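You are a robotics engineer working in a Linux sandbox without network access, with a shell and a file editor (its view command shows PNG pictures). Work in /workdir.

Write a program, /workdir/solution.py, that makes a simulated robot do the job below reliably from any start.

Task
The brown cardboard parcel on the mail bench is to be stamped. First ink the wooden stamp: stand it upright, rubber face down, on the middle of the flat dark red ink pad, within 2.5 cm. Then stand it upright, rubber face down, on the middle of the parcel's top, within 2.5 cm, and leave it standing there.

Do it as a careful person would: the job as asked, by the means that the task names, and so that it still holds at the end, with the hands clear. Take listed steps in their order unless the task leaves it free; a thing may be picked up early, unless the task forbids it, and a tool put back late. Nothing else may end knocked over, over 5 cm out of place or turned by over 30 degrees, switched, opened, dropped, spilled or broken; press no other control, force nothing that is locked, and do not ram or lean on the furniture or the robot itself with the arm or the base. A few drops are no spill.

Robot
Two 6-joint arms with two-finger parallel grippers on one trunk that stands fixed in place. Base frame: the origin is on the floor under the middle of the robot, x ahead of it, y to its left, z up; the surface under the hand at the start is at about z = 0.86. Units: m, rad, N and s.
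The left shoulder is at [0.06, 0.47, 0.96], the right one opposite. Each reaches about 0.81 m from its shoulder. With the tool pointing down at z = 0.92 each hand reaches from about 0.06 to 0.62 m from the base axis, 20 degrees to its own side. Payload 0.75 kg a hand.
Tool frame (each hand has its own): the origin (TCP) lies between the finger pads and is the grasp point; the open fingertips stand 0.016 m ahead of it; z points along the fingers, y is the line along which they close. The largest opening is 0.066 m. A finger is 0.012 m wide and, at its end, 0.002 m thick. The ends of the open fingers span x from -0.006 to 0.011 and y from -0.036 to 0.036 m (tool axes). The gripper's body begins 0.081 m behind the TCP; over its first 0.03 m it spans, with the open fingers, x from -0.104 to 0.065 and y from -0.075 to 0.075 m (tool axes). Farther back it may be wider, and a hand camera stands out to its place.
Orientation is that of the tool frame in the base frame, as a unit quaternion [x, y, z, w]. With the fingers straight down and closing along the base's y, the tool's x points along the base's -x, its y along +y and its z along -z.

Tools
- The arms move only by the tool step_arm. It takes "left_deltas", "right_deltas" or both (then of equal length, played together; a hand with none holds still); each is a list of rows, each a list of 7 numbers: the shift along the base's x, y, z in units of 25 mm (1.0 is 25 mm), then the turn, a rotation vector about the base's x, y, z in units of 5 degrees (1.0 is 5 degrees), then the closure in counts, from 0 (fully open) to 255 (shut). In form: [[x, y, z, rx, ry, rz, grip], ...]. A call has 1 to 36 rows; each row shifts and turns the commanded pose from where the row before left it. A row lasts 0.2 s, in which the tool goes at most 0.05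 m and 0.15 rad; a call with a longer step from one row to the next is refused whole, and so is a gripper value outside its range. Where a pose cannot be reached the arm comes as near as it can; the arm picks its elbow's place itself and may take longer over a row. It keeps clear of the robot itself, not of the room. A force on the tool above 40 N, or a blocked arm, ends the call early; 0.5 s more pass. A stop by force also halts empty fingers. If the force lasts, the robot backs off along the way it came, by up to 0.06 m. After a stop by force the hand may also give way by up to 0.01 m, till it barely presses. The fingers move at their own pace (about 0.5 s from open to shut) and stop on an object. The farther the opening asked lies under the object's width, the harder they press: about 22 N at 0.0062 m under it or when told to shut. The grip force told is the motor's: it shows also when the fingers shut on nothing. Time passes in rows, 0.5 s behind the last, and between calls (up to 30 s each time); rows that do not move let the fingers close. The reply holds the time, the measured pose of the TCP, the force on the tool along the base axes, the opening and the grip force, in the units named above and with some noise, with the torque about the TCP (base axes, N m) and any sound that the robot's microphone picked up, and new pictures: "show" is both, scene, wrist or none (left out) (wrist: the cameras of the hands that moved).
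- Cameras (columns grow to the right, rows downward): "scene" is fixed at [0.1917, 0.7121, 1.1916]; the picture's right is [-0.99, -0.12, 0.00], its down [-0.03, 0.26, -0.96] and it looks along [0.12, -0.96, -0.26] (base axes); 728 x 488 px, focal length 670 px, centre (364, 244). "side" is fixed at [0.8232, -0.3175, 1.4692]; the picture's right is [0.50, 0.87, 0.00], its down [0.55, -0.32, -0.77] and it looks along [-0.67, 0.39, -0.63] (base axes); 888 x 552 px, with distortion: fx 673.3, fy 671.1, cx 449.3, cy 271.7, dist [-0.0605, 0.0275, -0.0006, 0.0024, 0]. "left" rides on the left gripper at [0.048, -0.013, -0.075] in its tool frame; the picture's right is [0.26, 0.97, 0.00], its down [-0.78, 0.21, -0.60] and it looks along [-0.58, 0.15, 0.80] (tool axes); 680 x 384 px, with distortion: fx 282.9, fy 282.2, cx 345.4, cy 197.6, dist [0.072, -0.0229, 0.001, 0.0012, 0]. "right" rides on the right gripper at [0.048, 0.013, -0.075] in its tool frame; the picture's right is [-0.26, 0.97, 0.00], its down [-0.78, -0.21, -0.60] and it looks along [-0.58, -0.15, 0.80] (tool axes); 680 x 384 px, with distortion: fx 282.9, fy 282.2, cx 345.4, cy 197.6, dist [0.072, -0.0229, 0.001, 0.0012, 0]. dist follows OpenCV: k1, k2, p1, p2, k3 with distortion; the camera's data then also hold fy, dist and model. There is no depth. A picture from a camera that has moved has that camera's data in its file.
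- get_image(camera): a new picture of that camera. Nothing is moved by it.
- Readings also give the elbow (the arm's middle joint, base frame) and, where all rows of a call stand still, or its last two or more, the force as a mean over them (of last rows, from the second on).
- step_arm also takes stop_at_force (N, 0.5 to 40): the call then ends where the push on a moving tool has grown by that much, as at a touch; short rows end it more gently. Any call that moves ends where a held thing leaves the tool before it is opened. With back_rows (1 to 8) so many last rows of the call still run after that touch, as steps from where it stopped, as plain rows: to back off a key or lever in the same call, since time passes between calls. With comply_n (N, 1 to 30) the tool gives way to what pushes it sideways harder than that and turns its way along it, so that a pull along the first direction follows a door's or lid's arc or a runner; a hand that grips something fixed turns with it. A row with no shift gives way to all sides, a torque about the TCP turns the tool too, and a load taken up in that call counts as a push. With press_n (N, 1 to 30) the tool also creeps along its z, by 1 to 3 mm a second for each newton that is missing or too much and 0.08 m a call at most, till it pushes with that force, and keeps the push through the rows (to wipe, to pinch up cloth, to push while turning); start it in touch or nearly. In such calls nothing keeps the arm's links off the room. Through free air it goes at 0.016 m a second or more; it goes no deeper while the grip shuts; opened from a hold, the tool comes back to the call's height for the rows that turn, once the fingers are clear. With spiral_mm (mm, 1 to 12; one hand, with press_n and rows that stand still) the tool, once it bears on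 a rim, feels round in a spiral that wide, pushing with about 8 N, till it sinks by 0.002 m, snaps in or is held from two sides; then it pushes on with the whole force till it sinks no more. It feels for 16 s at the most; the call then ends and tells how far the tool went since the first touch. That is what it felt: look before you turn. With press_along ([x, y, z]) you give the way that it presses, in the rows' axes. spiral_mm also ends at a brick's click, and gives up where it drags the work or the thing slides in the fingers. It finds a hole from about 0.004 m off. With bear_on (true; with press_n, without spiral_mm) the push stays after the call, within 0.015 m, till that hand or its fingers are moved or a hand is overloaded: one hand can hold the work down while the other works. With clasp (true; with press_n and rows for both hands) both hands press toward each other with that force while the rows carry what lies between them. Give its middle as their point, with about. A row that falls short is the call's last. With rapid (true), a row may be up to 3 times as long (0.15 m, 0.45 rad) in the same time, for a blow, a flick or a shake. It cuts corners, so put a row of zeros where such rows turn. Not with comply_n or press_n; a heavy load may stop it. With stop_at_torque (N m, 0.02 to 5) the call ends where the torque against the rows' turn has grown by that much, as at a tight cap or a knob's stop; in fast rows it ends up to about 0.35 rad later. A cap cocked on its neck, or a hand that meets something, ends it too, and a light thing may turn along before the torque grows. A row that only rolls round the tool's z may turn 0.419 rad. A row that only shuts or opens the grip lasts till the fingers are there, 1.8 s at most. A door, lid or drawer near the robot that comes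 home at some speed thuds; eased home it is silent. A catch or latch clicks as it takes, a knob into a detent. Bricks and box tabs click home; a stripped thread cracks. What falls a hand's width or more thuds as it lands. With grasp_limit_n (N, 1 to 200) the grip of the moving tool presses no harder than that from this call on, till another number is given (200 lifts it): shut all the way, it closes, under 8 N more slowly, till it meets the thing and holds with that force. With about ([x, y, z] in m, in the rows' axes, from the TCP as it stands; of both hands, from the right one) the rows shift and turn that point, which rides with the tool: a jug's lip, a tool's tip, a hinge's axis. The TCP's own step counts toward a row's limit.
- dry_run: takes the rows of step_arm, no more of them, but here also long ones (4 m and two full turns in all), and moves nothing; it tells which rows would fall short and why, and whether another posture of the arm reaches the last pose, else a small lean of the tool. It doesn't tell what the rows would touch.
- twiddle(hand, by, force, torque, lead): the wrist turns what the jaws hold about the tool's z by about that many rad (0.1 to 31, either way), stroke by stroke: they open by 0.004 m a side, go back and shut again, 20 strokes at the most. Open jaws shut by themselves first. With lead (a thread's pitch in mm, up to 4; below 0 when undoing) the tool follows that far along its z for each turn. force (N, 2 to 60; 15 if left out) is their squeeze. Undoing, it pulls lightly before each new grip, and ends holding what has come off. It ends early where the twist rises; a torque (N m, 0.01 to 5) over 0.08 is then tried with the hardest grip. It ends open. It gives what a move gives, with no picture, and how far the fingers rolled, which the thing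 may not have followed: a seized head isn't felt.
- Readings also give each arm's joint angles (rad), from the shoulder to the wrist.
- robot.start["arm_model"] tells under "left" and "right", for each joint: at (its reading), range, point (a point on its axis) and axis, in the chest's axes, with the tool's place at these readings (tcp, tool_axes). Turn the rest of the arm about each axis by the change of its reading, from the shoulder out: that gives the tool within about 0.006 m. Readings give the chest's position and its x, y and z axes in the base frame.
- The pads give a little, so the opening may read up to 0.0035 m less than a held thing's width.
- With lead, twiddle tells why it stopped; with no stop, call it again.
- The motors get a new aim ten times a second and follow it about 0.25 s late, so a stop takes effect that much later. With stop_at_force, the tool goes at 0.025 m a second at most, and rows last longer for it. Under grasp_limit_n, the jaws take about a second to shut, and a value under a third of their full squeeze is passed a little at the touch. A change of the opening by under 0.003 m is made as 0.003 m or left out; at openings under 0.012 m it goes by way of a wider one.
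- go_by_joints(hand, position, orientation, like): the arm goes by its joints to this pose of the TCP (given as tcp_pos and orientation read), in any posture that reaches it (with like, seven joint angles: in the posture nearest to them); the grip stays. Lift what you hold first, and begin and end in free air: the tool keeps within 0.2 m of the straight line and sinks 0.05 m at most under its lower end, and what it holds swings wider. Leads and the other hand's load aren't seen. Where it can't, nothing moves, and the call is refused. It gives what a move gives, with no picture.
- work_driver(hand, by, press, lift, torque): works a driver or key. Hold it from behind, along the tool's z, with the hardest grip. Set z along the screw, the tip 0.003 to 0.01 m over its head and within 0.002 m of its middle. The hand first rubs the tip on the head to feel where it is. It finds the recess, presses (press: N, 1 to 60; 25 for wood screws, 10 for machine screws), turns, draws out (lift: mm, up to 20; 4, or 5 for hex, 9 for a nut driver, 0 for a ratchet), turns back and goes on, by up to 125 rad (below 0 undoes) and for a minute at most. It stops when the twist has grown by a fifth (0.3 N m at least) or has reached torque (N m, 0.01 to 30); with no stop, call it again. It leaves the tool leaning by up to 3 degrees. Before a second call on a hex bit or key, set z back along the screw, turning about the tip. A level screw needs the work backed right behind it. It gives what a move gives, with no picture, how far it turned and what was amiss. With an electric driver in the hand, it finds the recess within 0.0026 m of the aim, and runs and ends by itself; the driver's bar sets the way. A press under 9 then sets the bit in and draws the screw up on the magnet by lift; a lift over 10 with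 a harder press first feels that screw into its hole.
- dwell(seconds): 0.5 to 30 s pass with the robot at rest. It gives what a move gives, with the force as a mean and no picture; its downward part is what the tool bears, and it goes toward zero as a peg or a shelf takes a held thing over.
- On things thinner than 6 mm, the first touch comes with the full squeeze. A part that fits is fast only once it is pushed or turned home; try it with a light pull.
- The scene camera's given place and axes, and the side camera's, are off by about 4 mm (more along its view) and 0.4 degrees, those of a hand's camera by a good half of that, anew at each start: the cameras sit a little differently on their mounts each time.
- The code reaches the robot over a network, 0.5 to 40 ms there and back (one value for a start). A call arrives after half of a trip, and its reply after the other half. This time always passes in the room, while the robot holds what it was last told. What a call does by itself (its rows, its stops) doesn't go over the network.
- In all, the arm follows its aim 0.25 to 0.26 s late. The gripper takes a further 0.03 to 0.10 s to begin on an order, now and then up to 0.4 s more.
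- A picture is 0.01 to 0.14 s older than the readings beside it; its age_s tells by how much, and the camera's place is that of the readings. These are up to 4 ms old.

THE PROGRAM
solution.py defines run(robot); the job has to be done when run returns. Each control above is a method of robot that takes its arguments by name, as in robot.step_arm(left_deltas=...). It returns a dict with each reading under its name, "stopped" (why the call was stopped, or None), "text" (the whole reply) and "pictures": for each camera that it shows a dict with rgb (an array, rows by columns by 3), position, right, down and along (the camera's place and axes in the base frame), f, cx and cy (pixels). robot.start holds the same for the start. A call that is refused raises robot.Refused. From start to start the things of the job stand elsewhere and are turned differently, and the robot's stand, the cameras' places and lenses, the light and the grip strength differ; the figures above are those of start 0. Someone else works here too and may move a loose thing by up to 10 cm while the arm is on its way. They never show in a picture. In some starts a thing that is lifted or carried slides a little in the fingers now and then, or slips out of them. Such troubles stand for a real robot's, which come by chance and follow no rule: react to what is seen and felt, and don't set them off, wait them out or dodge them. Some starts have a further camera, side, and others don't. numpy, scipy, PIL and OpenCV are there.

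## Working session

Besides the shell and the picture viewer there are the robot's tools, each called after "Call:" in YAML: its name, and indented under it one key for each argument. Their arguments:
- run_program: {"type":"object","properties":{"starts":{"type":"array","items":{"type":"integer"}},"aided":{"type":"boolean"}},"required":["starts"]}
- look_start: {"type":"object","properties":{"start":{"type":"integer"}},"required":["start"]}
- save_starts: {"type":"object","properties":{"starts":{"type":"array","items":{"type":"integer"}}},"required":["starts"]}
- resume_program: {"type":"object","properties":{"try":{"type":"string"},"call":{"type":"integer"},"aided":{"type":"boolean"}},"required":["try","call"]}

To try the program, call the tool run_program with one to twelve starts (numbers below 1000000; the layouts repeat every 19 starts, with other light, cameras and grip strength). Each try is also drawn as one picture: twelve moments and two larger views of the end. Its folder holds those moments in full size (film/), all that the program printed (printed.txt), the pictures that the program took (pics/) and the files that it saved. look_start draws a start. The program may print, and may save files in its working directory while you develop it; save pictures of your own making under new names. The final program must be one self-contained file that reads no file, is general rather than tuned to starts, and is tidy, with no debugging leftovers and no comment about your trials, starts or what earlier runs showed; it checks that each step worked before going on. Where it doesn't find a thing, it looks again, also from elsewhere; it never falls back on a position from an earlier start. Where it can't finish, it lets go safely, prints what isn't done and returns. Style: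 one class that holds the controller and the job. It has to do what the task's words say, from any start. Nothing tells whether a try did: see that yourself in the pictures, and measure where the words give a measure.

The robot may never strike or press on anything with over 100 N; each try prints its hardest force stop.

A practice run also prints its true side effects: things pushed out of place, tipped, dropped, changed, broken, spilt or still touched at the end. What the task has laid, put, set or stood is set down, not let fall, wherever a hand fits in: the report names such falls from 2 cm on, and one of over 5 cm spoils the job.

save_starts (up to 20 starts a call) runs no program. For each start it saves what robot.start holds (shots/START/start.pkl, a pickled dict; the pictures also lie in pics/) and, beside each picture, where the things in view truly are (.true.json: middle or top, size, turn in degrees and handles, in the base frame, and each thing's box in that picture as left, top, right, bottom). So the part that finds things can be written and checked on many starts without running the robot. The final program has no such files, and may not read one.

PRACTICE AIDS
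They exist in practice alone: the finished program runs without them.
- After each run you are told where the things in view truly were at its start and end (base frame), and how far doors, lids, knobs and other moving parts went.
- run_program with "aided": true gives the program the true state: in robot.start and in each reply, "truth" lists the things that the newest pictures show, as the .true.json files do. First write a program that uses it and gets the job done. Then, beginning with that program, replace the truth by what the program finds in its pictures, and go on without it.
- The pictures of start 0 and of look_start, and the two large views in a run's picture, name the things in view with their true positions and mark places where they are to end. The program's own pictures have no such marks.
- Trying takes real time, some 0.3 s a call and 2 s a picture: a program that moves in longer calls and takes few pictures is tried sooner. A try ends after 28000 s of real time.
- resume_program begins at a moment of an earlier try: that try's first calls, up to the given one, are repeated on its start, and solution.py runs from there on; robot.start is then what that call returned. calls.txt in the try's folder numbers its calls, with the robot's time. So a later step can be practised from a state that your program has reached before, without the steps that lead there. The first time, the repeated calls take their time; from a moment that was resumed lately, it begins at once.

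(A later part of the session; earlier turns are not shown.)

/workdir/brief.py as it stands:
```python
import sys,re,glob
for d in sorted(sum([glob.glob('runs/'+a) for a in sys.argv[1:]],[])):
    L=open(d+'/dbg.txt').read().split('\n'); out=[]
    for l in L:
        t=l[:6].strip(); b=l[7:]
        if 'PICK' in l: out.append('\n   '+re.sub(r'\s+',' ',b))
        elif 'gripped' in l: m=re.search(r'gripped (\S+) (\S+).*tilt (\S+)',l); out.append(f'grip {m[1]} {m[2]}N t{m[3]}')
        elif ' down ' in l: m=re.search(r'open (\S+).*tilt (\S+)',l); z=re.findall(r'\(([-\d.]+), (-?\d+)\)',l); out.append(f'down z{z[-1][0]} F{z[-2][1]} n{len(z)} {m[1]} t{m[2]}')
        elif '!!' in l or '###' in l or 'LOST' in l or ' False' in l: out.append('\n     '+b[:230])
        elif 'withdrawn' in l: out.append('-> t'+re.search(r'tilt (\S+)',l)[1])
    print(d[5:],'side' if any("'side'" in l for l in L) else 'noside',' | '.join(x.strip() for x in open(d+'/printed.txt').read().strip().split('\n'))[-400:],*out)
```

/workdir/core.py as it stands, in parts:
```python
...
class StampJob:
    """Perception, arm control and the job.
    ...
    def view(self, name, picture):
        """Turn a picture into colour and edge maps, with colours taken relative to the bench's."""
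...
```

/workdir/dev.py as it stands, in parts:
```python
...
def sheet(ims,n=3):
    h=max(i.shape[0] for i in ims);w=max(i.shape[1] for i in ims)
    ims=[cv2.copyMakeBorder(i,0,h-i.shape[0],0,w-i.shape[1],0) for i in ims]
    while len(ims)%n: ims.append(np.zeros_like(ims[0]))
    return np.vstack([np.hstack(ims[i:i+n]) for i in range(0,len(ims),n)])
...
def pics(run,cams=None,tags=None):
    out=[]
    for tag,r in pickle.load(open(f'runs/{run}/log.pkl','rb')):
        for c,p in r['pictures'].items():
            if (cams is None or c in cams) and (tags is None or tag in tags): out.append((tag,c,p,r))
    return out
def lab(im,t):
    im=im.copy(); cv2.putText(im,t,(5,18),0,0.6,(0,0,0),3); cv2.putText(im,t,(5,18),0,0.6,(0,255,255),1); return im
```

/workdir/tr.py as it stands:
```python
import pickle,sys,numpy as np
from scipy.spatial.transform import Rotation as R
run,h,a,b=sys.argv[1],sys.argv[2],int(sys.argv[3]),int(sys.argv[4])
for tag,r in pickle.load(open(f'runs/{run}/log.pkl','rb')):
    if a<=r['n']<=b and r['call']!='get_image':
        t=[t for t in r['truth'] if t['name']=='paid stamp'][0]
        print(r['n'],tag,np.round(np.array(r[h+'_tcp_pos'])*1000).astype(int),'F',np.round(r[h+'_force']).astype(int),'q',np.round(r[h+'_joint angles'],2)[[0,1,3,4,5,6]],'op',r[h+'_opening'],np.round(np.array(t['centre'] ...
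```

```bash
cd /workdir && python brief.py '011_*'; ls runs | tail -30; cat dev.py
```

```text
011_start4 side tback: the stamp is not where it was seen | Setback: the stamp is not where it was seen | Setback: the stamp is not where it was seen | Setback: the stamp is not where it was seen | Setback: the stamp is not where it was seen | Setback: the stamp is not where it was seen | pad true offset [2, 3] t 569.6 | parcel true offset [0, 0] t 640.6 | Done: the inked stamp stands on the middle of the parcel. 
   #2 PICK left [0. 0. 8.] grip 0.0248 33.0N t2 down z0.5 F14 n9 0.0246 t1 -> t0 
   #51 PICK left [ 0. 0. 18.] grip 0.0248 33.7N t1 
     #70 !! ['heard: thud'] 
     #71 ### TESTDROP stamp [402, 191, 876] tilt 91 yaw -155.0 -> t91 
     #84   locate stamp False 
     #88   locate stamp True [391, 235, 874] err [-11, 44, -1] ev 0.49 [('left', 0.56), ('right', 0.41), ('left', 0.58), ('right', 0.41)] None False 
     #88 ### STANDUP axis [-0.39  0.92  0.06] stamp [402, 191, 876] tilt 91 yaw -155.0 
   #88 PICK left [149. 0. -26.] 
     #95   knob LOST [389, 216, 872] stamp [336, 147, 876] tilt 91 yaw -156.0 -> t91 
     #106   locate stamp True [330, 168, 874] err [-6, 21, -1] ev 0.69 [('side', 0.73), ('left', 0.56), ('right', 0.5)] None False 
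     #106 ### STANDUP axis [-0.43  0.9   0.03] stamp [336, 147, 876] tilt 91 yaw -156.0 
   #106 PICK left [164. 0. -26.] 
     #117   knob LOST [325, 168, 870] stamp [336, 147, 876] tilt 91 yaw -156.0 -> t91 
     #128   locate stamp True [332, 177, 874] err [-4, 30, -1] ev 0.43 [('left', 0.64), ('right', 0.51)] None False 
     #128 ### STANDUP axis [-0.38  0.92  0.04] stamp [336, 147, 876] tilt 91 yaw -156.0 
   #128 PICK left [160. 0. -26.] 
     #140   knob LOST [325, 168, 870] stamp [336, 147, 876] tilt 91 yaw -156.0 -> t91 
     #151   locate stamp True [330, 178, 874] err [-6, 31, -1] ev 0.36 [('left', 0.61), ('right', 0.47)] None False 
     #151 ### STANDUP axis [-0.38  0.92  0.04] stamp [336, 147, 876] tilt 91 yaw -156.0 
   #151 PICK left [160. 0. -26.] 
     #164   knob LOST [326, 168, 873] stamp [336, 147, 876] tilt 91 yaw -156.0 -> t91 
     #175   locate stamp True [333, 181, 874] err [-3, 34, -1] ev 0.33 [('left', 0.69)] None False 
     #175 ### STANDUP axis [-0.39  0.92  0.04] stamp [336, 147, 876] tilt 91 yaw -156.0 
   #175 PICK left [160. 0. -26.] 
     #191   knob LOST [325, 168, 870] stamp [336, 147, 876] tilt 91 yaw -156.0 -> t91 
     #202   locate stamp True [332, 182, 874] err [-4, 35, -1] ev 0.31 [('left', 0.67)] None False 
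     #202 ### STANDUP axis [-0.38  0.92  0.04] stamp [336, 147, 876] tilt 91 yaw -156.0 
   #202 PICK left [159. 0. -26.] 
     #213   knob LOST [325, 168, 870] stamp [336, 147, 876] tilt 91 yaw -156.0 -> t91 
     #224   locate stamp True [330, 174, 874] err [-6, 27, -1] ev 0.40 [('left', 0.67), ('right', 0.46)] None False 
     #224 ### STANDUP axis [-0.37  0.93  0.04] stamp [336, 147, 876] tilt 91 yaw -156.0 
   #224 PICK left [160. 0. -26.] grip 0.0284 32.9N t91 down z-5.4 F12 n15 0.0284 t2 -> t0 
   #265 PICK left [0. 0. 8.] grip 0.0256 32.9N t2 down z2.0 F14 n8 0.0256 t2 -> t0 
   #311 PICK left [ 0. 0. 18.] grip 0.0252 33.1N t0 down z0.0 F12 n11 0.025 t0 -> t0
011_start5 side re it was seen | Setback: the stamp is not where it was seen | Setback: the stamp is not where it was seen | Setback: the stamp is not where it was seen | Setback: the stamp is not where it was seen | Setback: the stamp is not where it was seen | Setback: the stamp is not where it was seen | Setback: the stamp is not where it was seen | Not done: the stamp is not inked, and the parcel not stamped. 
   #2 PICK left [ 0. 0. 32.] grip 0.0241 31.9N t1 down z0.7 F10 n10 0.0241 t0 -> t0 
   #66 PICK right [ 0. 0. 34.] grip 0.0269 31.9N t1 
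     #97 !! ['heard: thud'] 
     #98 ### TESTDROP stamp [485, 101, 876] tilt 108 yaw 71.0 -> t108 
     #111   locate stamp False 
     #115   locate stamp True [476, 127, 874] err [-9, 26, -2] ev 0.29 [('left', 0.61), ('right', 0.4)] None False 
     #115 ### STANDUP axis [-0.12  0.99 -0.01] stamp [485, 101, 876] tilt 108 yaw 71.0 
   #115 PICK left [136. 0. -26.] 
     #119   knob LOST [476, 127, 874] stamp [485, 101, 876] tilt 108 yaw 71.0 -> t108 
     #130   locate stamp False 
     #134   locate stamp True [462, 135, 874] err [-23, 34, -2] ev 0.47 [('left', 0.6), ('left', 0.62)] None False 
     #134 ### STANDUP axis [-0.12  0.99 -0.01] stamp [485, 101, 876] tilt 108 yaw 71.0 
   #134 PICK left [136. 0. -26.] 
     #138   knob LOST [462, 135, 874] stamp [485, 101, 876] tilt 108 yaw 71.0 -> t108 
     #149   locate stamp False 
     #153   locate stamp True [445, 145, 874] err [-40, 44, -2] ev 0.40 [('left', 0.59), ('left', 0.64)] None False 
     #153 ### STANDUP axis [-0.12  0.99 -0.02] stamp [485, 101, 876] tilt 108 yaw 71.0 
   #153 PICK left [137. 0. -26.] 
     #157   knob LOST [445, 145, 874] stamp [485, 101, 876] tilt 108 yaw 71.0 -> t108 
     #168   locate stamp False 
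     #172   locate stamp True [459, 132, 874] err [-26, 31, -2] ev 0.48 [('left', 0.6), ('right', 0.36), ('left', 0.61), ('right', 0.38)] None False 
     #172 ### STANDUP axis [-0.12  0.99 -0.01] stamp [485, 101, 876] tilt 108 yaw 71.0 
   #172 PICK left [137. 0. -26.] 
     #176   knob LOST [459, 132, 874] stamp [485, 101, 876] tilt 108 yaw 71.0 -> t108 
     #187   locate stamp False 
     #191   locate stamp True [458, 134, 874] err [-27, 33, -2] ev 0.46 [('left', 0.59), ('left', 0.63)] None False 
     #191 ### STANDUP axis [-0.11  0.99 -0.01] stamp [485, 101, 876] tilt 108 yaw 71.0 
   #191 PICK left [137. 0. -26.] 
     #195   knob LOST [458, 134, 874] stamp [485, 101, 876] tilt 108 yaw 71.0 -> t108 
     #206   locate stamp False 
     #210   locate stamp True [462, 132, 874] err [-23, 31, -2] ev 0.48 [('left', 0.59), ('right', 0.37), ('left', 0.64)] None False 
     #210 ### STANDUP axis [-0.12  0.99 -0.01] stamp [485, 101, 876] tilt 108 yaw 71.0 
   #210 PICK left [137. 0. -26.] 
     #214   knob LOST [462, 132, 874] stamp [485, 101, 876] tilt 108 yaw 71.0 -> t108 
     #225   locate stamp False 
     #229   locate stamp True [462, 132, 874] err [-23, 31, -2] ev 0.46 [('left', 0.61), ('left', 0.61)] None False 
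     #229 ### STANDUP axis [ 0.12  0.97 -0.21] stamp [485, 101, 876] tilt 108 yaw 71.0 
   #229 PICK left [123. 0. -26.] 
     #233   knob LOST [462, 132, 874] stamp [485, 101, 876] tilt 108 yaw 71.0 -> t108 
     #244   locate stamp True [479, 130, 874] err [-6, 29, -2] ev 0.30 [('left', 0.65), ('right', 0.43)] None False 
     #244 ### STANDUP axis [ 0.12  0.97 -0.2 ] stamp [485, 101, 876] tilt 108 yaw 71.0 
   #244 PICK left [122. 0. -26.] 
     #248   knob LOST [479, 130, 874] stamp [485, 101, 876] tilt 108 yaw 71.0 -> t108 
     #259   locate stamp True [477, 126, 874] err [-8, 25, -2] ev 0.28 [('left', 0.64), ('right', 0.38)] None False 
     #259 ### STANDUP axis [ 0.12  0.97 -0.19] stamp [485, 101, 876] tilt 108 yaw 71.0 
   #259 PICK left [122. 0. -26.] 
     #263   knob LOST [477, 126, 874] stamp [485, 101, 876] tilt 108 yaw 71.0 -> t108 
     #274   locate stamp True [479, 128, 874] err [-6, 27, -2] ev 0.29 [('left', 0.65)] None False 
     #274 ### STANDUP axis [ 0.12  0.97 -0.19] stamp [485, 101, 876] tilt 108 yaw 71.0 
   #274 PICK left [122. 0. -26.] 
     #278   knob LOST [479, 128, 874] stamp [485, 101, 876] tilt 108 yaw 71.0 -> t108 
     #289   locate stamp True [475, 130, 874] err [-10, 29, -2] ev 0.26 [('left', 0.63)] None False 
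     #289 ### STANDUP axis [ 0.13  0.97 -0.19] stamp [485, 101, 876] tilt 108 yaw 71.0 
   #289 PICK left [122. 0. -26.] 
     #293   knob LOST [475, 130, 874] stamp [485, 101, 876] tilt 108 yaw 71.0 -> t108 
     #304   locate stamp True [485, 125, 874] err [0, 24, -2] ev 0.29 [('left', 0.65)] None False 
     #304 ### STANDUP axis [ 0.12  0.97 -0.19] stamp [485, 101, 876] tilt 108 yaw 71.0 
   #304 PICK left [122. 0. -26.] 
     #308   knob LOST [485, 125, 874] stamp [485, 101, 876] tilt 108 yaw 71.0 -> t108
011_start50 noside  Setback: the left arm did not get through: left hand out of reach, approached as far as the arm can | Setback: the left arm did not get through: left hand out of reach, approached as far as the arm can | Setback: the left arm did not get through: left hand out of reach, approached as far as the arm can | parcel true offset [2, 6] t 248.1 | Done: the inked stamp stands on the middle of the parcel. 
   #2 PICK left [ 0. 0. 14.] grip 0.023 20.2N t0 down z4.8 F12 n9 0.023 t0 -> t0 
   #62 PICK left [ 0. 0. 70.] grip 0.0242 20.3N t1 
     #84 !! ["left hand out of reach, approached as far as the arm can: row 3 (row 3: the arm can't take that pose from this posture; short by 0.0 m and 0.052 rad)"] 
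     #87 !! ["left hand out of reach, approached as far as the arm can: row 1 (row 1: the arm can't take that pose from this posture; short by 0.0 m and 0.052 rad)"] 
     #90 !! ["left hand out of reach, approached as far as the arm can: row 1 (row 1: the arm can't take that pose from this posture; short by 0.0 m and 0.052 rad)"] 
     #93 !! ["left hand out of reach, approached as far as the arm can: row 1 (row 1: the arm can't take that pose from this posture; short by 0.0 m and 0.052 rad)"] down z-0.1 F13 n13 0.0238 t3 -> t0 -> t0 
   #122 PICK left [ 0. 0. 70.] grip 0.0238 21.1N t2 down z0.0 F10 n20 0.023 t0 
     #178 !! ['stopped in row 4 (left hand): the force on the tool passed its limit at 40 N (the readings are from after the stop); the commanded pose is now the measured one'] 
     #179 !! ['stopped in row 4 (left hand): the force on the tool passed its limit at 40 N (the readings are from after the stop); the commanded pose is now the measured one'] 
     #180 !! ['stopped in row 4 (left hand): the force on the tool passed its limit at 40 N (the readings are from after the stop); the commanded pose is now the measured one'] -> t0
011_start6 noside out of the fingers | Setback: the left arm did not get through: stopped in row 8 (left hand): the held thing left the tool; the commanded pose is now the measured one | Setback: the left arm did not get through: left hand out of reach, approached as far as the arm can | pad true offset [-2, -4] t 428.8 | parcel true offset [0, -2] t 500.6 | Done: the inked stamp stands on the middle of the parcel. 
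   #2 PICK left [ 0. 0. 16.] grip 0.0256 33.0N t3 down z0.5 F11 n10 0.0252 t1 -> t0 
   #48 PICK right [ 0. 0. 42.] grip 0.0248 33.0N t3 
     #70 !! ['heard: thud'] 
     #71 ### TESTDROP stamp [407, -43, 876] tilt 91 yaw -47.0 -> t91 
     #87   locate stamp True [411, -23, 874] err [4, 20, -1] ev 0.29 [('left', 0.56), ('right', 0.46)] None False 
     #87 ### STANDUP axis [ 0.89  0.46 -0.06] stamp [407, -43, 876] tilt 91 yaw -47.0 
   #87 PICK right [-25. 0. 2.] grip 0.0277 32.7N t92 down z-3.7 F14 n17 0.0266 t92 -> t91 
     #132   locate stamp True [265, -14, 874] err [10, -42, -1] ev 0.38 [('scene', 0.46), ('left', 0.47), ('right', 0.58)] None False 
     #132 ### STANDUP axis [ 0.7  -0.71  0.04] stamp [255, 28, 876] tilt 91 yaw -131.0 
   #132 PICK left [22. 0. -6.] grip 0.0281 32.2N t91 
     #162 !! ['stopped in row 8 (left hand): the held thing left the tool; the commanded pose is now the measured one'] -> t91 
     #166 !! ['left hand out of reach, approached as far as the arm can: row 3 (row 3: joint 5 at its end (1 is at the shoulder); short by 0.011 m and 0.0 rad)'] 
     #174   locate stamp True [288, -13, 874] err [12, -21, -1] ev 0.38 [('scene', 0.46), ('left', 0.49), ('right', 0.56)] None False 
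     #174 ### STANDUP axis [ 0.91 -0.42 -0.02] stamp [276, 8, 876] tilt 91 yaw -132.0 
   #174 PICK right [-88. 0. -26.] grip 0.0281 33.3N t91 down z-0.3 F12 n14 0.0281 t5 -> t0 
   #226 PICK left [0. 0. 8.] grip 0.0245 32.8N t1 down z2.8 F12 n14 0.0245 t6 -> t0 
   #286 PICK right [ 0. 0. 42.] grip 0.0248 32.2N t1 down z1.3 F14 n11 0.0245 t6 -> t0
002_start0
003_start0
007_start0
007_start12
007_start3
008_start0
008_start12
008_start18
008_start3
009_start0
009_start12
010_start1
010_start16
010_start17
010_start18
010_start2
010_start31
010_start7
010_start9
011_start4
011_start5
011_start50
011_start6
import numpy as np, cv2, pickle
from scipy.spatial.transform import Rotation as Ro
def camK(p):
    K=np.array([[p['f'],0,p['cx']],[0,p.get('fy',p['f']),p['cy']],[0,0,1.]])
    return K,np.array(p.get('dist',np.zeros(5)),float)
def camR(p):
    M=np.array([p['right'],p['down'],p['along']]); u,_,vt=np.linalg.svd(M); return u@vt
def proj(p,X):
    K,d=camK(p); Y=(np.atleast_2d(X)-p['position'])@camR(p).T
    uv=cv2.projectPoints(Y,np.zeros(3),np.zeros(3),K,d)[0][:,0]
    uv[(Y[:,2]<0.01)|(np.hypot(Y[:,0],Y[:,1])>1.7*Y[:,2])]=np.nan
    return uv
def boxedges(c,size,yaw,n=10):
    R=Ro.from_euler('z',yaw,degrees=True).as_matrix()
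    V=np.array([[i,j,k] for i in(-1,1) for j in(-1,1) for k in(-1,1)])
    E=[]
    for a in range(8):
        for b in range(a+1,8):
            if np.abs(V[a]-V[b]).sum()==2:
                E.append(np.linspace(V[a],V[b],n)*np.array(size)/2@R.T+c)
    return E
def draw(p,truth,scale=1):
    im=cv2.resize(p['rgb'][...,::-1],None,fx=scale,fy=scale,interpolation=cv2.INTER_CUBIC).copy()
    for t in truth:
        if t['name'] in('paid stamp','ink pad','parcel'):
            for e in boxedges(np.array(t['centre']),t['size'],t['yaw']):
                uv=proj(p,e); uv=uv[~np.isnan(uv[:,0])]
                if len(uv)>1: cv2.polylines(im,[np.int32(uv*scale*8)],False,(0,255,0),1,cv2.LINE_AA,3)
    return im
def sheet(ims,n=3):
    h=max(i.shape[0] for i in ims);w=max(i.shape[1] for i in ims)
    ims=[cv2.copyMakeBorder(i,0,h-i.shape[0],0,w-i.shape[1],0) for i in ims]
    while len(ims)%n: ims.append(np.zeros_like(ims[0]))
    return np.vstack([np.hstack(ims[i:i+n]) for i in range(0,len(ims),n)])
import json,glob
def shot(s):
    d=pickle.load(open(f'shots/{s}/start.pkl','rb')); th={}
    for f in glob.glob(f'shots/{s}/pics/*.true.json'):
        for t in json.load(open(f))['things']: th.setdefault(t['name'],t)
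    return d,list(th.values())
def pics(run,cams=None,tags=None):
    out=[]
    for tag,r in pickle.load(open(f'runs/{run}/log.pkl','rb')):
        for c,p in r['pictures'].items():
            if (cams is None or c in cams) and (tags is None or tag in tags): out.append((tag,c,p,r))
    return out
def lab(im,t):
    im=im.copy(); cv2.putText(im,t,(5,18),0,0.6,(0,0,0),3); cv2.putText(im,t,(5,18),0,0.6,(0,255,255),1); return im
```

```bash
cd /workdir && cat > v7.py <<'E'
import sys
from dev import *
ims=[]
for run,ns in (('011_start4',(94,95,116,117)),('011_start5',(118,119))):
    P=pics(run,None,['knob'])
    print(run,[r['n'] for _,_,_,r in P])
    for tag,c,p,r in P:
        if r['n'] in ns or (run=='011_start4' and r['n'] in (92,112,114)): ims.append(lab(p['rgb'][...,::-1],f"{run} {r['n']}"))
cv2.imwrite('tmp/o.png',sheet(ims[:6],2))
E
python v7.py; grep -n "knob\|PICK" runs/011_start4/dbg.txt | sed -n 12,40p
```

```text
011_start4 [4, 7, 9, 11, 54, 56, 58, 60, 64, 92, 95, 110, 112, 114, 117, 132, 134, 137, 140, 155, 157, 159, 164, 179, 181, 183, 191, 206, 209, 211, 213, 228, 230, 233, 236, 268, 270, 272, 274, 314, 316, 318, 320, 325]
011_start5 [4, 7, 13, 21, 29, 69, 75, 83, 91, 119, 138, 157, 176, 195, 214, 233, 248, 263, 278, 293, 308]
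51: 128.0 #88 PICK left [149.   0. -26.]
52: 149.1 #92   knob left tool [ 18.3  11.9 105. ] moved [-2, -19, -2] vs true [-13, 25, -4] lag [-2, 1, -1] sc 0.52
53: 152.0 #95   knob LOST [389, 216, 872] stamp [336, 147, 876] tilt 91 yaw -156.0
61: 173.5 #106 PICK left [164.   0. -26.]
62: 195.1 #110   knob left tool [-1.4  1.9 99.2] moved [-2, 4, -5] vs true [-8, 25, -6] lag [-1, 2, 0] sc 0.57
63: 196.8 #112   knob left tool [ 3.   2.4 64.6] moved [-1, -2, 3] vs true [-10, 24, -3] lag [-1, 1, 1] sc 0.55
64: 198.5 #114   knob left tool [ 4.6  3.1 40.5] moved [-2, -3, -2] vs true [-11, 21, -6] lag [-1, 2, 0] sc 0.49
65: 201.6 #117   knob LOST [325, 168, 870] stamp [336, 147, 876] tilt 91 yaw -156.0
73: 224.4 #128 PICK left [160.   0. -26.]
74: 244.9 #132   knob left tool [  3.3   7.9 101. ] moved [-5, -4, -4] vs true [-9, 26, -6] lag [-1, 1, 0] sc 0.56
75: 246.5 #134   knob left tool [ 6.   2.5 65.8] moved [-1, -2, 3] vs true [-10, 23, -3] lag [-1, 2, 1] sc 0.54
76: 249.1 #137   knob left tool [ 2.5  2.2 39.7] moved [-1, -2, -2] vs true [-11, 21, -5] lag [-2, 4, -5] sc 0.48
77: 252.1 #140   knob LOST [325, 168, 870] stamp [336, 147, 876] tilt 91 yaw -156.0
85: 274.8 #151 PICK left [160.   0. -26.]
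86: 295.7 #155   knob left tool [  5.1   6.7 101.8] moved [-4, -6, -4] vs true [-9, 26, -5] lag [-1, 1, 0] sc 0.55
87: 297.6 #157   knob left tool [ 5.5  3.5 64.1] moved [-1, -2, 2] vs true [-10, 24, -3] lag [0, 2, -1] sc 0.56
88: 299.3 #159   knob left tool [ 5.2  0.5 39.2] moved [0, -2, 0] vs true [-10, 21, -3] lag [-1, 3, -1] sc 0.52
89: 304.3 #164   knob LOST [326, 168, 873] stamp [336, 147, 876] tilt 91 yaw -156.0
97: 327.1 #175 PICK left [160.   0. -26.]
98: 347.9 #179   knob left tool [  5.2  11.4 103.8] moved [-6, -8, -4] vs true [-9, 26, -5] lag [-1, 1, 2] sc 0.56
99: 349.9 #181   knob left tool [ 4.8  4.3 65.2] moved [-1, -3, 1] vs true [-10, 23, -4] lag [1, 2, 1] sc 0.54
100: 351.7 #183   knob left tool [ 4.2  0.4 40.5] moved [-1, -3, -1] vs true [-11, 21, -6] lag [-1, 2, 1] sc 0.53
101: 359.4 #191   knob LOST [325, 168, 870] stamp [336, 147, 876] tilt 91 yaw -156.0
109: 382.3 #202 PICK left [159.   0. -26.]
110: 403.6 #206   knob left tool [  7.5  11.2 100.9] moved [-5, -8, -2] vs true [-9, 27, -3] lag [0, 2, 1] sc 0.53
111: 406.6 #209   knob left tool [ 6.8  1.7 66.8] moved [-1, -3, -1] vs true [-10, 24, -3] lag [-3, 4, -4] sc 0.53
112: 408.3 #211   knob left tool [ 4.1 -0.  40.3] moved [-1, -2, -2] vs true [-11, 21, -5] lag [-4, 4, -4] sc 0.51
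113: 410.5 #213   knob LOST [325, 168, 870] stamp [336, 147, 876] tilt 91 yaw -156.0
121: 433.3 #224 PICK left [160.   0. -26.]
```

View /workdir/tmp/o.png

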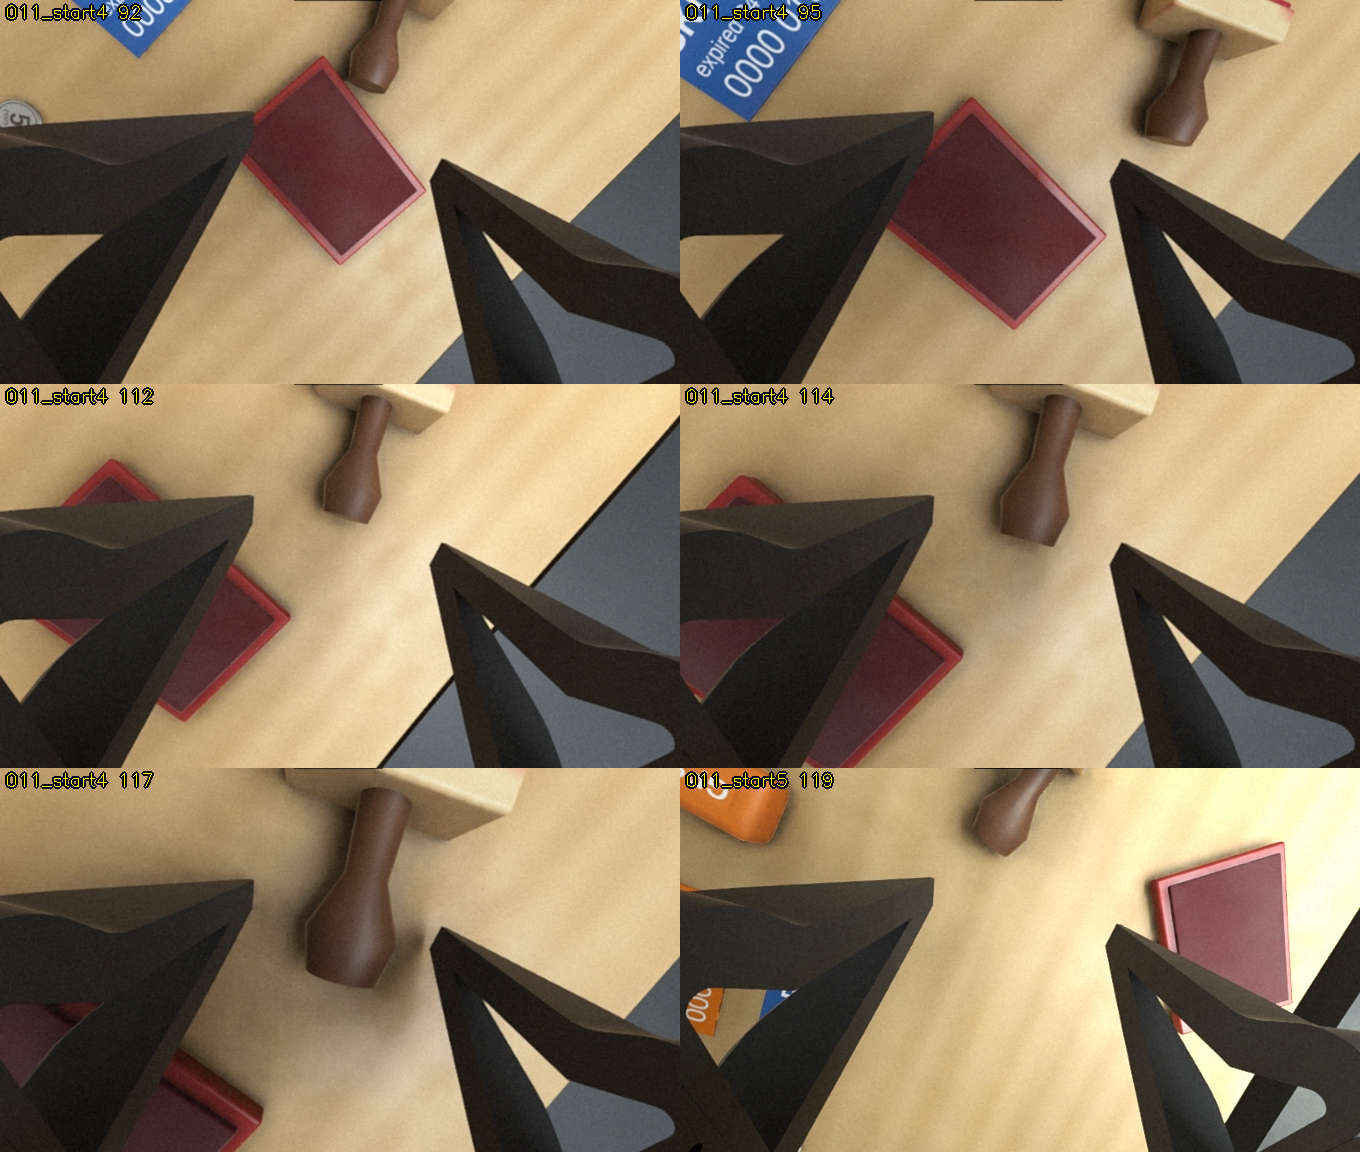

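```bash
cd /workdir && python tr.py 011_start50 left 81 97; python tr.py 011_start50 left 174 182;  echo; python tr.py 011_start6 left 150 167; grep -n "offset pad\|down" runs/011_start50/dbg.txt | cut -c1-260 | head -8
```

```text
81 carry [ 409  218 1019] F [  0   0 -12] q [ 0.63 -0.2   2.37  0.01 -0.21 -0.02] op 0.0242 [409 239 997] 0 
82 carry [ 402   84 1032] F [-10  11  -2] q [ 0.85  0.04  2.07  0.01 -0.17 -0.01] op 0.0242 [ 408  106 1009] 2 
83 carry [ 403   79 1025] F [1 3 5] q [ 0.85  0.07  2.07  0.03 -0.2  -0.02] op 0.0242 [ 410  102 1002] 2 
84 carry [ 403   81 1017] F [-10   8  -3] q [ 0.86  0.07  2.02  0.34 -0.05 -0.38] op 0.0242 [406 104 995] 5 
85 recover [ 402   81 1017] F [-6  6 -2] q [ 0.86  0.07  2.02  0.39 -0.04 -0.42] op 0.0242 [406 104 995] 5 
86 recover [ 402   81 1017] F [-9  4 -4] q [ 0.86  0.07  2.01  0.51 -0.04 -0.54] op 0.0242 [406 103 995] 5 
87 recover [ 402   80 1018] F [-5  5 -2] q [ 0.86  0.07  2.01  0.51 -0.04 -0.55] op 0.0242 [406 103 996] 5 
88 recover [ 402   80 1018] F [-4  4 -1] q [ 0.86  0.07  2.01  0.51 -0.04 -0.55] op 0.0242 [406 102 996] 5 
89 recover [ 402   79 1020] F [-7  2 -6] q [ 0.86  0.07  2.    0.55 -0.03 -0.58] op 0.0242 [406 102 998] 5 
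90 recover [ 403   79 1021] F [ 0 -2 -3] q [ 0.86  0.07  2.    0.57 -0.03 -0.6 ] op 0.0242 [406 101 998] 5 
91 recover [ 403   79 1021] F [ 1  0 -4] q [ 0.86  0.07  2.    0.57 -0.03 -0.6 ] op 0.0242 [406 101 999] 5 
92 recover [ 403   79 1021] F [-5  1 -5] q [ 0.86  0.07  2.    0.61 -0.03 -0.64] op 0.0242 [406 101 999] 5 
93 recover [ 403   78 1021] F [ 1 -2 -3] q [ 0.86  0.07  2.    0.6  -0.03 -0.63] op 0.0242 [407 101 999] 5 
94 recover [ 403   78 1022] F [ 1 -2 -2] q [ 0.86  0.06  2.    0.6  -0.03 -0.63] op 0.0242 [ 407  101 1000] 5 
95 recover [ 403   78 1022] F [ 2 -3 -3] q [ 0.86  0.06  2.    0.59 -0.03 -0.62] op 0.0242 [ 406  101 1000] 5 
96 recover [ 403   76 1032] F [ 4 -7  3] q [ 0.86  0.06  2.06  0.06 -0.22 -0.05] op 0.0242 [ 411   98 1009] 4 
97 recover [ 408  148 1017] F [ 11 -12  -4] q [ 0.75 -0.05  2.26  0.02 -0.3  -0.01] op 0.0242 [413 170 994] 3 
174 down [ 381 -241  988] F [  5 -12   9] q [ 1.15  1.08  0.47  0.01  0.38 -0.  ] op 0.0234 [ 391 -221  966] 0 
175 down [ 381 -241  987] F [  9 -20  10] q [ 1.14  1.08  0.48  0.01  0.36 -0.  ] op 0.023 [ 392 -220  965] 0 
176 down [ 381 -241  987] F [-5 11  4] q [ 1.14  1.08  0.48  0.01  0.36 -0.01] op 0.023 [ 392 -220  965] 0 
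177 down [ 381 -240  978] F [-4  9  1] q [ 1.14  1.08  0.48  0.    0.37 -0.01] op 0.0659 [ 392 -220  966] 0 
178 down [ 378 -234  956] F [-15  34  -1] q [ 1.15  1.04  0.61  0.    0.32 -0.01] op 0.0659 [ 392 -220  966] 0 STOP
179 down [ 376 -229  959] F [-15  33  -3] q [ 1.14  1.    0.68  0.01  0.3  -0.01] op 0.0659 [ 392 -220  966] 0 STOP
180 down [ 373 -224  959] F [-15  33  -2] q [ 1.14  0.97  0.74  0.02  0.28 -0.02] op 0.0659 [ 392 -220  966] 0 STOP
181 down [ 357 -185 1018] F [ 14 -28   0] q [ 1.14  0.7   1.06 -0.02  0.2   0.02] op 0.0659 [ 392 -220  966] 0 
182 down [ 274   11 1094] F [  4 -10   1] q [ 1.13  0.27  1.14  0.    1.36 -0.  ] op 0.0659 [ 392 -220  966] 0 

150 knob [268  13 881] F [  9 -17   7] q [1.13 0.68 1.14 0.04 1.44 0.44] op 0.0652 [255  28 876] 91 
151 knob [267  13 881] F [ 3 -3  0] q [1.13 0.68 1.14 0.04 1.44 0.44] op 0.0652 [255  28 876] 91 
152 knob [265  14 882] F [ 1 -1 -2] q [1.13 0.68 1.14 0.04 1.44 0.44] op 0.0655 [255  28 876] 91 
154 knob [267  14 888] F [-6 14 -4] q [1.13 0.68 1.13 0.04 1.46 0.44] op 0.0655 [255  28 876] 91 
155 knob [270  14 888] F [-1  0  0] q [1.12 0.68 1.13 0.04 1.46 0.44] op 0.0655 [255  28 876] 91 
156 knob [270  13 888] F [ 2 -4  3] q [1.12 0.68 1.13 0.04 1.46 0.44] op 0.0655 [255  28 876] 91 
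157 knob [270  15 882] F [  6 -11   2] q [1.12 0.68 1.14 0.04 1.44 0.44] op 0.0655 [255  28 876] 91 
158 knob [270  15 884] F [-5 11 -3] q [1.12 0.68 1.14 0.04 1.45 0.44] op 0.0655 [255  28 876] 91 
159 knob [270  15 884] F [-6 14 -4] q [1.12 0.68 1.14 0.04 1.45 0.44] op 0.0655 [255  28 876] 91 
161 knob [269  15 884] F [-2  3  0] q [1.12 0.68 1.14 0.05 1.45 0.44] op 0.0281 [254  27 876] 91 
162 carry [271  12 952] F [-1  4 -2] q [1.12 0.68 0.92 0.05 1.69 0.44] op 0.0 [276   8 876] 91 STOP
163 recover [271  12 952] F [-1  3  0] q [1.12 0.68 0.92 0.05 1.69 0.44] op 0.0 [276   8 876] 91 
164 recover [271  12 952] F [-2  3 -2] q [1.12 0.68 0.92 0.05 1.69 0.44] op 0.0659 [276   8 876] 91 
165 recover [ 272   19 1058] F [-12  22 -10] q [1.11 0.76 0.41 0.05 2.11 0.46] op 0.0659 [276   8 876] 91 
166 recover [ 265   36 1081] F [ 12 -23   7] q [1.11 0.72 0.39 0.06 2.19 0.46] op 0.0659 [276   8 876] 91 
167 recover [ 259  375 1146] F [ 9 -7  7] q [ 0.43 -0.43  1.7   0.02  1.85 -0.02] op 0.0659 [276   8 876] 91 
17:  57.4 #42   offset pad [-6, 9, 43] true [-4, 13, 43] guess [-1, 1, 35] [('scene', 0.43), ('right', 0.45)] stamp [405, 249, 973] tilt 1 yaw -72.0
20:  60.3 #46   offset pad [-1, -5, 26] true [2, 5, 21] guess [-1, -1, 22] [('scene', 0.42), ('right', 0.45)] stamp [411, 241, 951] tilt 2 yaw -72.0
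21:  69.3 #55   down [(22.9, 6), (19.9, 7), (17.2, 6), (14.2, 6), (11.6, 7), (8.2, 7), (5.4, 8), (4.9, 12), (4.8, 3)] open 0.023 stamp [414, 247, 930] tilt 0 yaw -71.0
27:  79.5 #62   offset pad [5, 9, 0] true [5, 11, 0] guess [4, 11, 0] [('scene', 0.87), ('left', 0.73), ('right', 0.88)] stamp [414, 247, 930] tilt 0 yaw -71.0
28:  79.5 #62   offset pad [5, 9, 0] true [5, 11, 0] guess [4, 11, 0] [('scene', 0.87), ('left', 0.73), ('right', 0.88)] stamp [414, 247, 930] tilt 0 yaw -71.0
52: 144.3 #111   down [(36.2, 8), (23.0, 7), (20.5, 6), (18.3, 7), (15.1, 8), (13.2, 8), (9.3, 7), (6.4, 8), (3.3, 8), (1.7, 8), (0.1, 9), (0.0, 13), (-0.1, 0)] open 0.0238 stamp [416, 247, 931] tilt 3 yaw -71.0
73: 235.3 #176   down [(12.7, -5), (13.8, 0), (15.1, -3), (16.2, 0), (16.5, -1), (18.1, 3), (18.8, 0), (17.9, 4), (16.9, 5), (10.0, -2), (6.8, 1), (4.5, 0), (3.6, 1), (3.0, 4), (2.4, 6), (1.4, 8), (1.5, 7), (1.4, 9), (0.1, 10), (0.0, 4)] open 0.023 stamp [392,
```

```bash
cd /workdir && cat > v8.py <<'E'
import sys,types
from dev import *
import core
def job(run):
    L=pickle.load(open(f'runs/{run}/log.pkl','rb'))
    j=core.StampJob(types.SimpleNamespace(start=L[0][1]))
    for n,p in L[0][1]['pictures'].items(): j.view(n,p)
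    return j,L
if __name__=='__main__':
  ims=[]
  for run,n in (('011_start4',117),('011_start5',119)):
    j,L=job(run); r=[r for t,r in L if r['n']==n][0]; (c,p),=r['pictures'].items(); v=j.view(c,p)
    ims+=[cv2.cvtColor(np.uint8(v.colour['stamp']*255*v.known),8),cv2.cvtColor(np.uint8(np.clip(np.hypot(v.sharp[...,0],v.sharp[...,1]),0,1)*255),8)]
  cv2.imwrite('tmp/o.png',sheet(ims,2))
E
python v8.py
```

```text
(no output)
```

View /workdir/tmp/o.png

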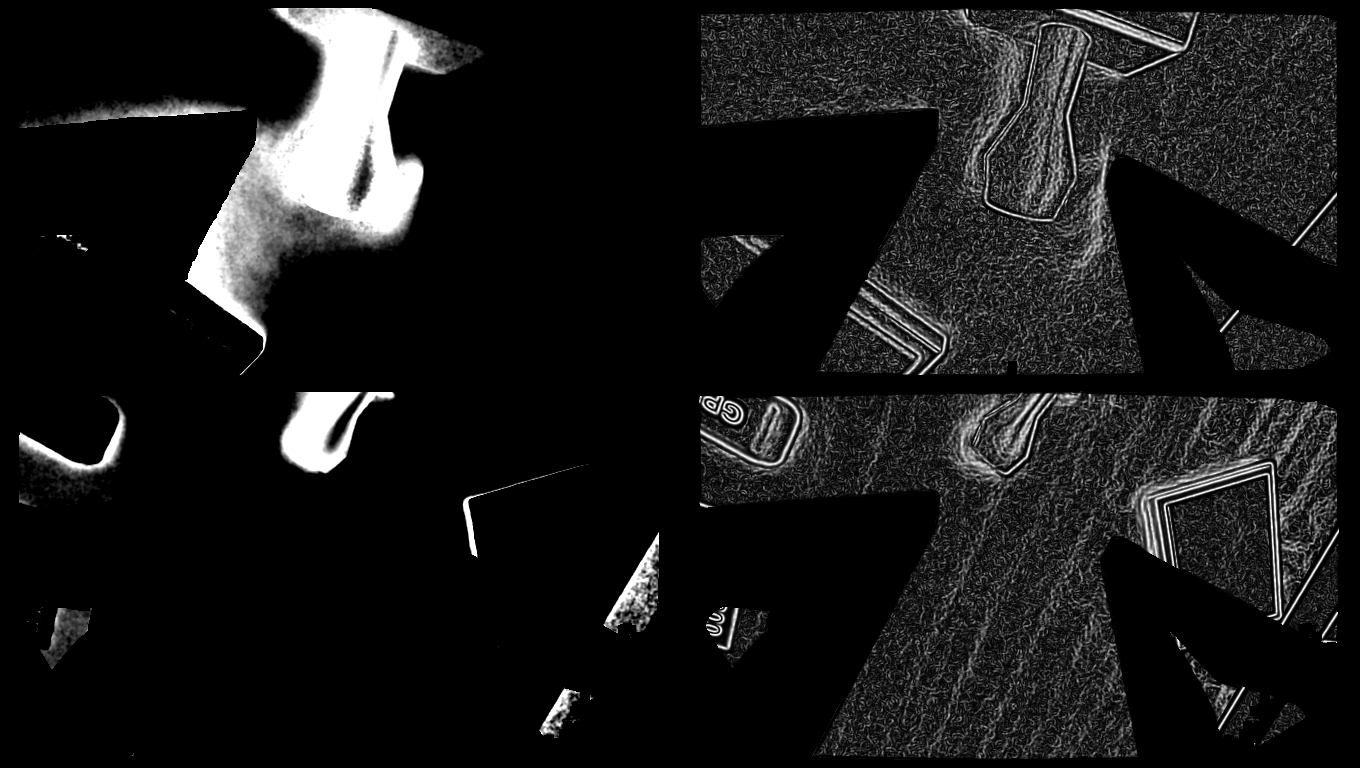

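```bash
cd /workdir && cat > solution.py <<'E'
import numpy as np
def run(robot):
    def go(rows):
        r=robot.step_arm(left_deltas=rows,show='none')
        print(r['left_tcp_pos'],np.round(r['left_orientation'],3),r['stopped'],{k:v for k,v in r.items() if 'reach' in k})
    go([[0,0,0,0,0,0,0]]*2)
    go([[0,0,1,0,0,0,0]]*8+[[0,0,0,0,0,0,0]]*3)
    go([[0,0,-1,0,0,0,0]]*8+[[0,0,0,0,0,0,0]]*3)
    go([[0,0,1,0,0,0,0]]*8+[[0,0,-1,0,0,0,0]]*8+[[0,0,0,0,0,0,0]]*3)
E
```

```text
(no output)
```

Call:
run_program:
  starts: [0]
  aided: true

```text
start 0: the program ran to its end; ended at 10 s after 4 calls; force stops 0; side effects: none; picture: runs/012_start0/film.png
truly, at the start (base frame, m): paid stamp middle [0.331, 0.174, 0.896], turned -90.0 degrees; ink pad middle [0.467, 0.11, 0.866], turned -77.0 degrees; parcel middle [0.381, -0.154, 0.895], turned 5.0 degrees; plastic card middle [0.515, 0.26, 0.861], turned -90.0 degrees; stationery drawer middle [0.386, 0.195, 0.735], slid to 0.0 (shut 0.0, open 0.336); dog tracker middle [0.58, 0.16, 0.87], turned -10.0 degrees; colored pencil middle [0.52, -0.3, 0.864], turned -90.0 degrees; gadget drawer middle [0.386, -0.215, 0.735], slid to 0.0 (shut 0.0, open 0.336); nickel coin middle [0.509, 0.37, 0.861], turned 123.0 degrees; plastic card middle [0.59, 0.26, 0.861], turned -91.0 degrees; colored pencil middle [0.56, -0.3, 0.864], turned -90.0 degrees; letter middle [0.63, -0.13, 0.861], turned -88.0 degrees; phone middle [0.63, 0.07, 0.865], turned -82.0 degrees; dime coin middle [0.51, 0.426, 0.861], turned 68.0 degrees
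truly, at the end (base frame, m): paid stamp middle [0.331, 0.174, 0.896], turned -90.0 degrees; ink pad middle [0.467, 0.11, 0.866], turned -77.0 degrees; parcel middle [0.381, -0.154, 0.895], turned 5.0 degrees; stationery drawer middle [0.386, 0.195, 0.735], slid to 0.0 (shut 0.0, open 0.336); plastic card middle [0.515, 0.26, 0.861], turned -90.0 degrees; dog tracker middle [0.58, 0.16, 0.87], turned -10.0 degrees; nickel coin middle [0.509, 0.37, 0.861], turned 123.0 degrees; plastic card middle [0.59, 0.26, 0.861], turned -91.0 degrees; phone middle [0.63, 0.07, 0.865], turned -82.0 degrees; colored pencil middle [0.52, -0.3, 0.864], turned -90.0 degrees; dime coin middle [0.51, 0.426, 0.861], turned 68.0 degrees; gadget drawer middle [0.386, -0.215, 0.735], slid to 0.0 (shut 0.0, open 0.336); colored pencil middle [0.56, -0.3, 0.864], turned -90.0 degrees; letter middle [0.63, -0.13, 0.861], turned -88.0 degrees; quarter coin middle [0.512, 0.459, 0.861], turned -90.0 degrees
truly, parts that move: stationery drawer slides from 0 (shut) to 336 (open) mm: 0 at the start, 0 to 0 on the way, 0 at the end; gadget drawer slides from 0 (shut) to 336 (open) mm: 0 at the start, 0 to 0 on the way, 0 at the end
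[0.261, 0.1269, 1.0831] [ 0.001  1.     0.004 -0.003] None {}
[0.262, 0.1261, 1.1976] [ 0.001  1.     0.002 -0.002] None {'left hand out of reach, approached as far as the arm can': 'row 5 (row 5: joint 5 at its end (1 is at the shoulder); short by 0.014 m and 0.0 rad)'}
[0.2606, 0.1289, 0.9952] [ 0.001  1.     0.005 -0.004] None {}
[0.2601, 0.1283, 0.9932] [ 0.001  1.     0.007 -0.005] None {}
```

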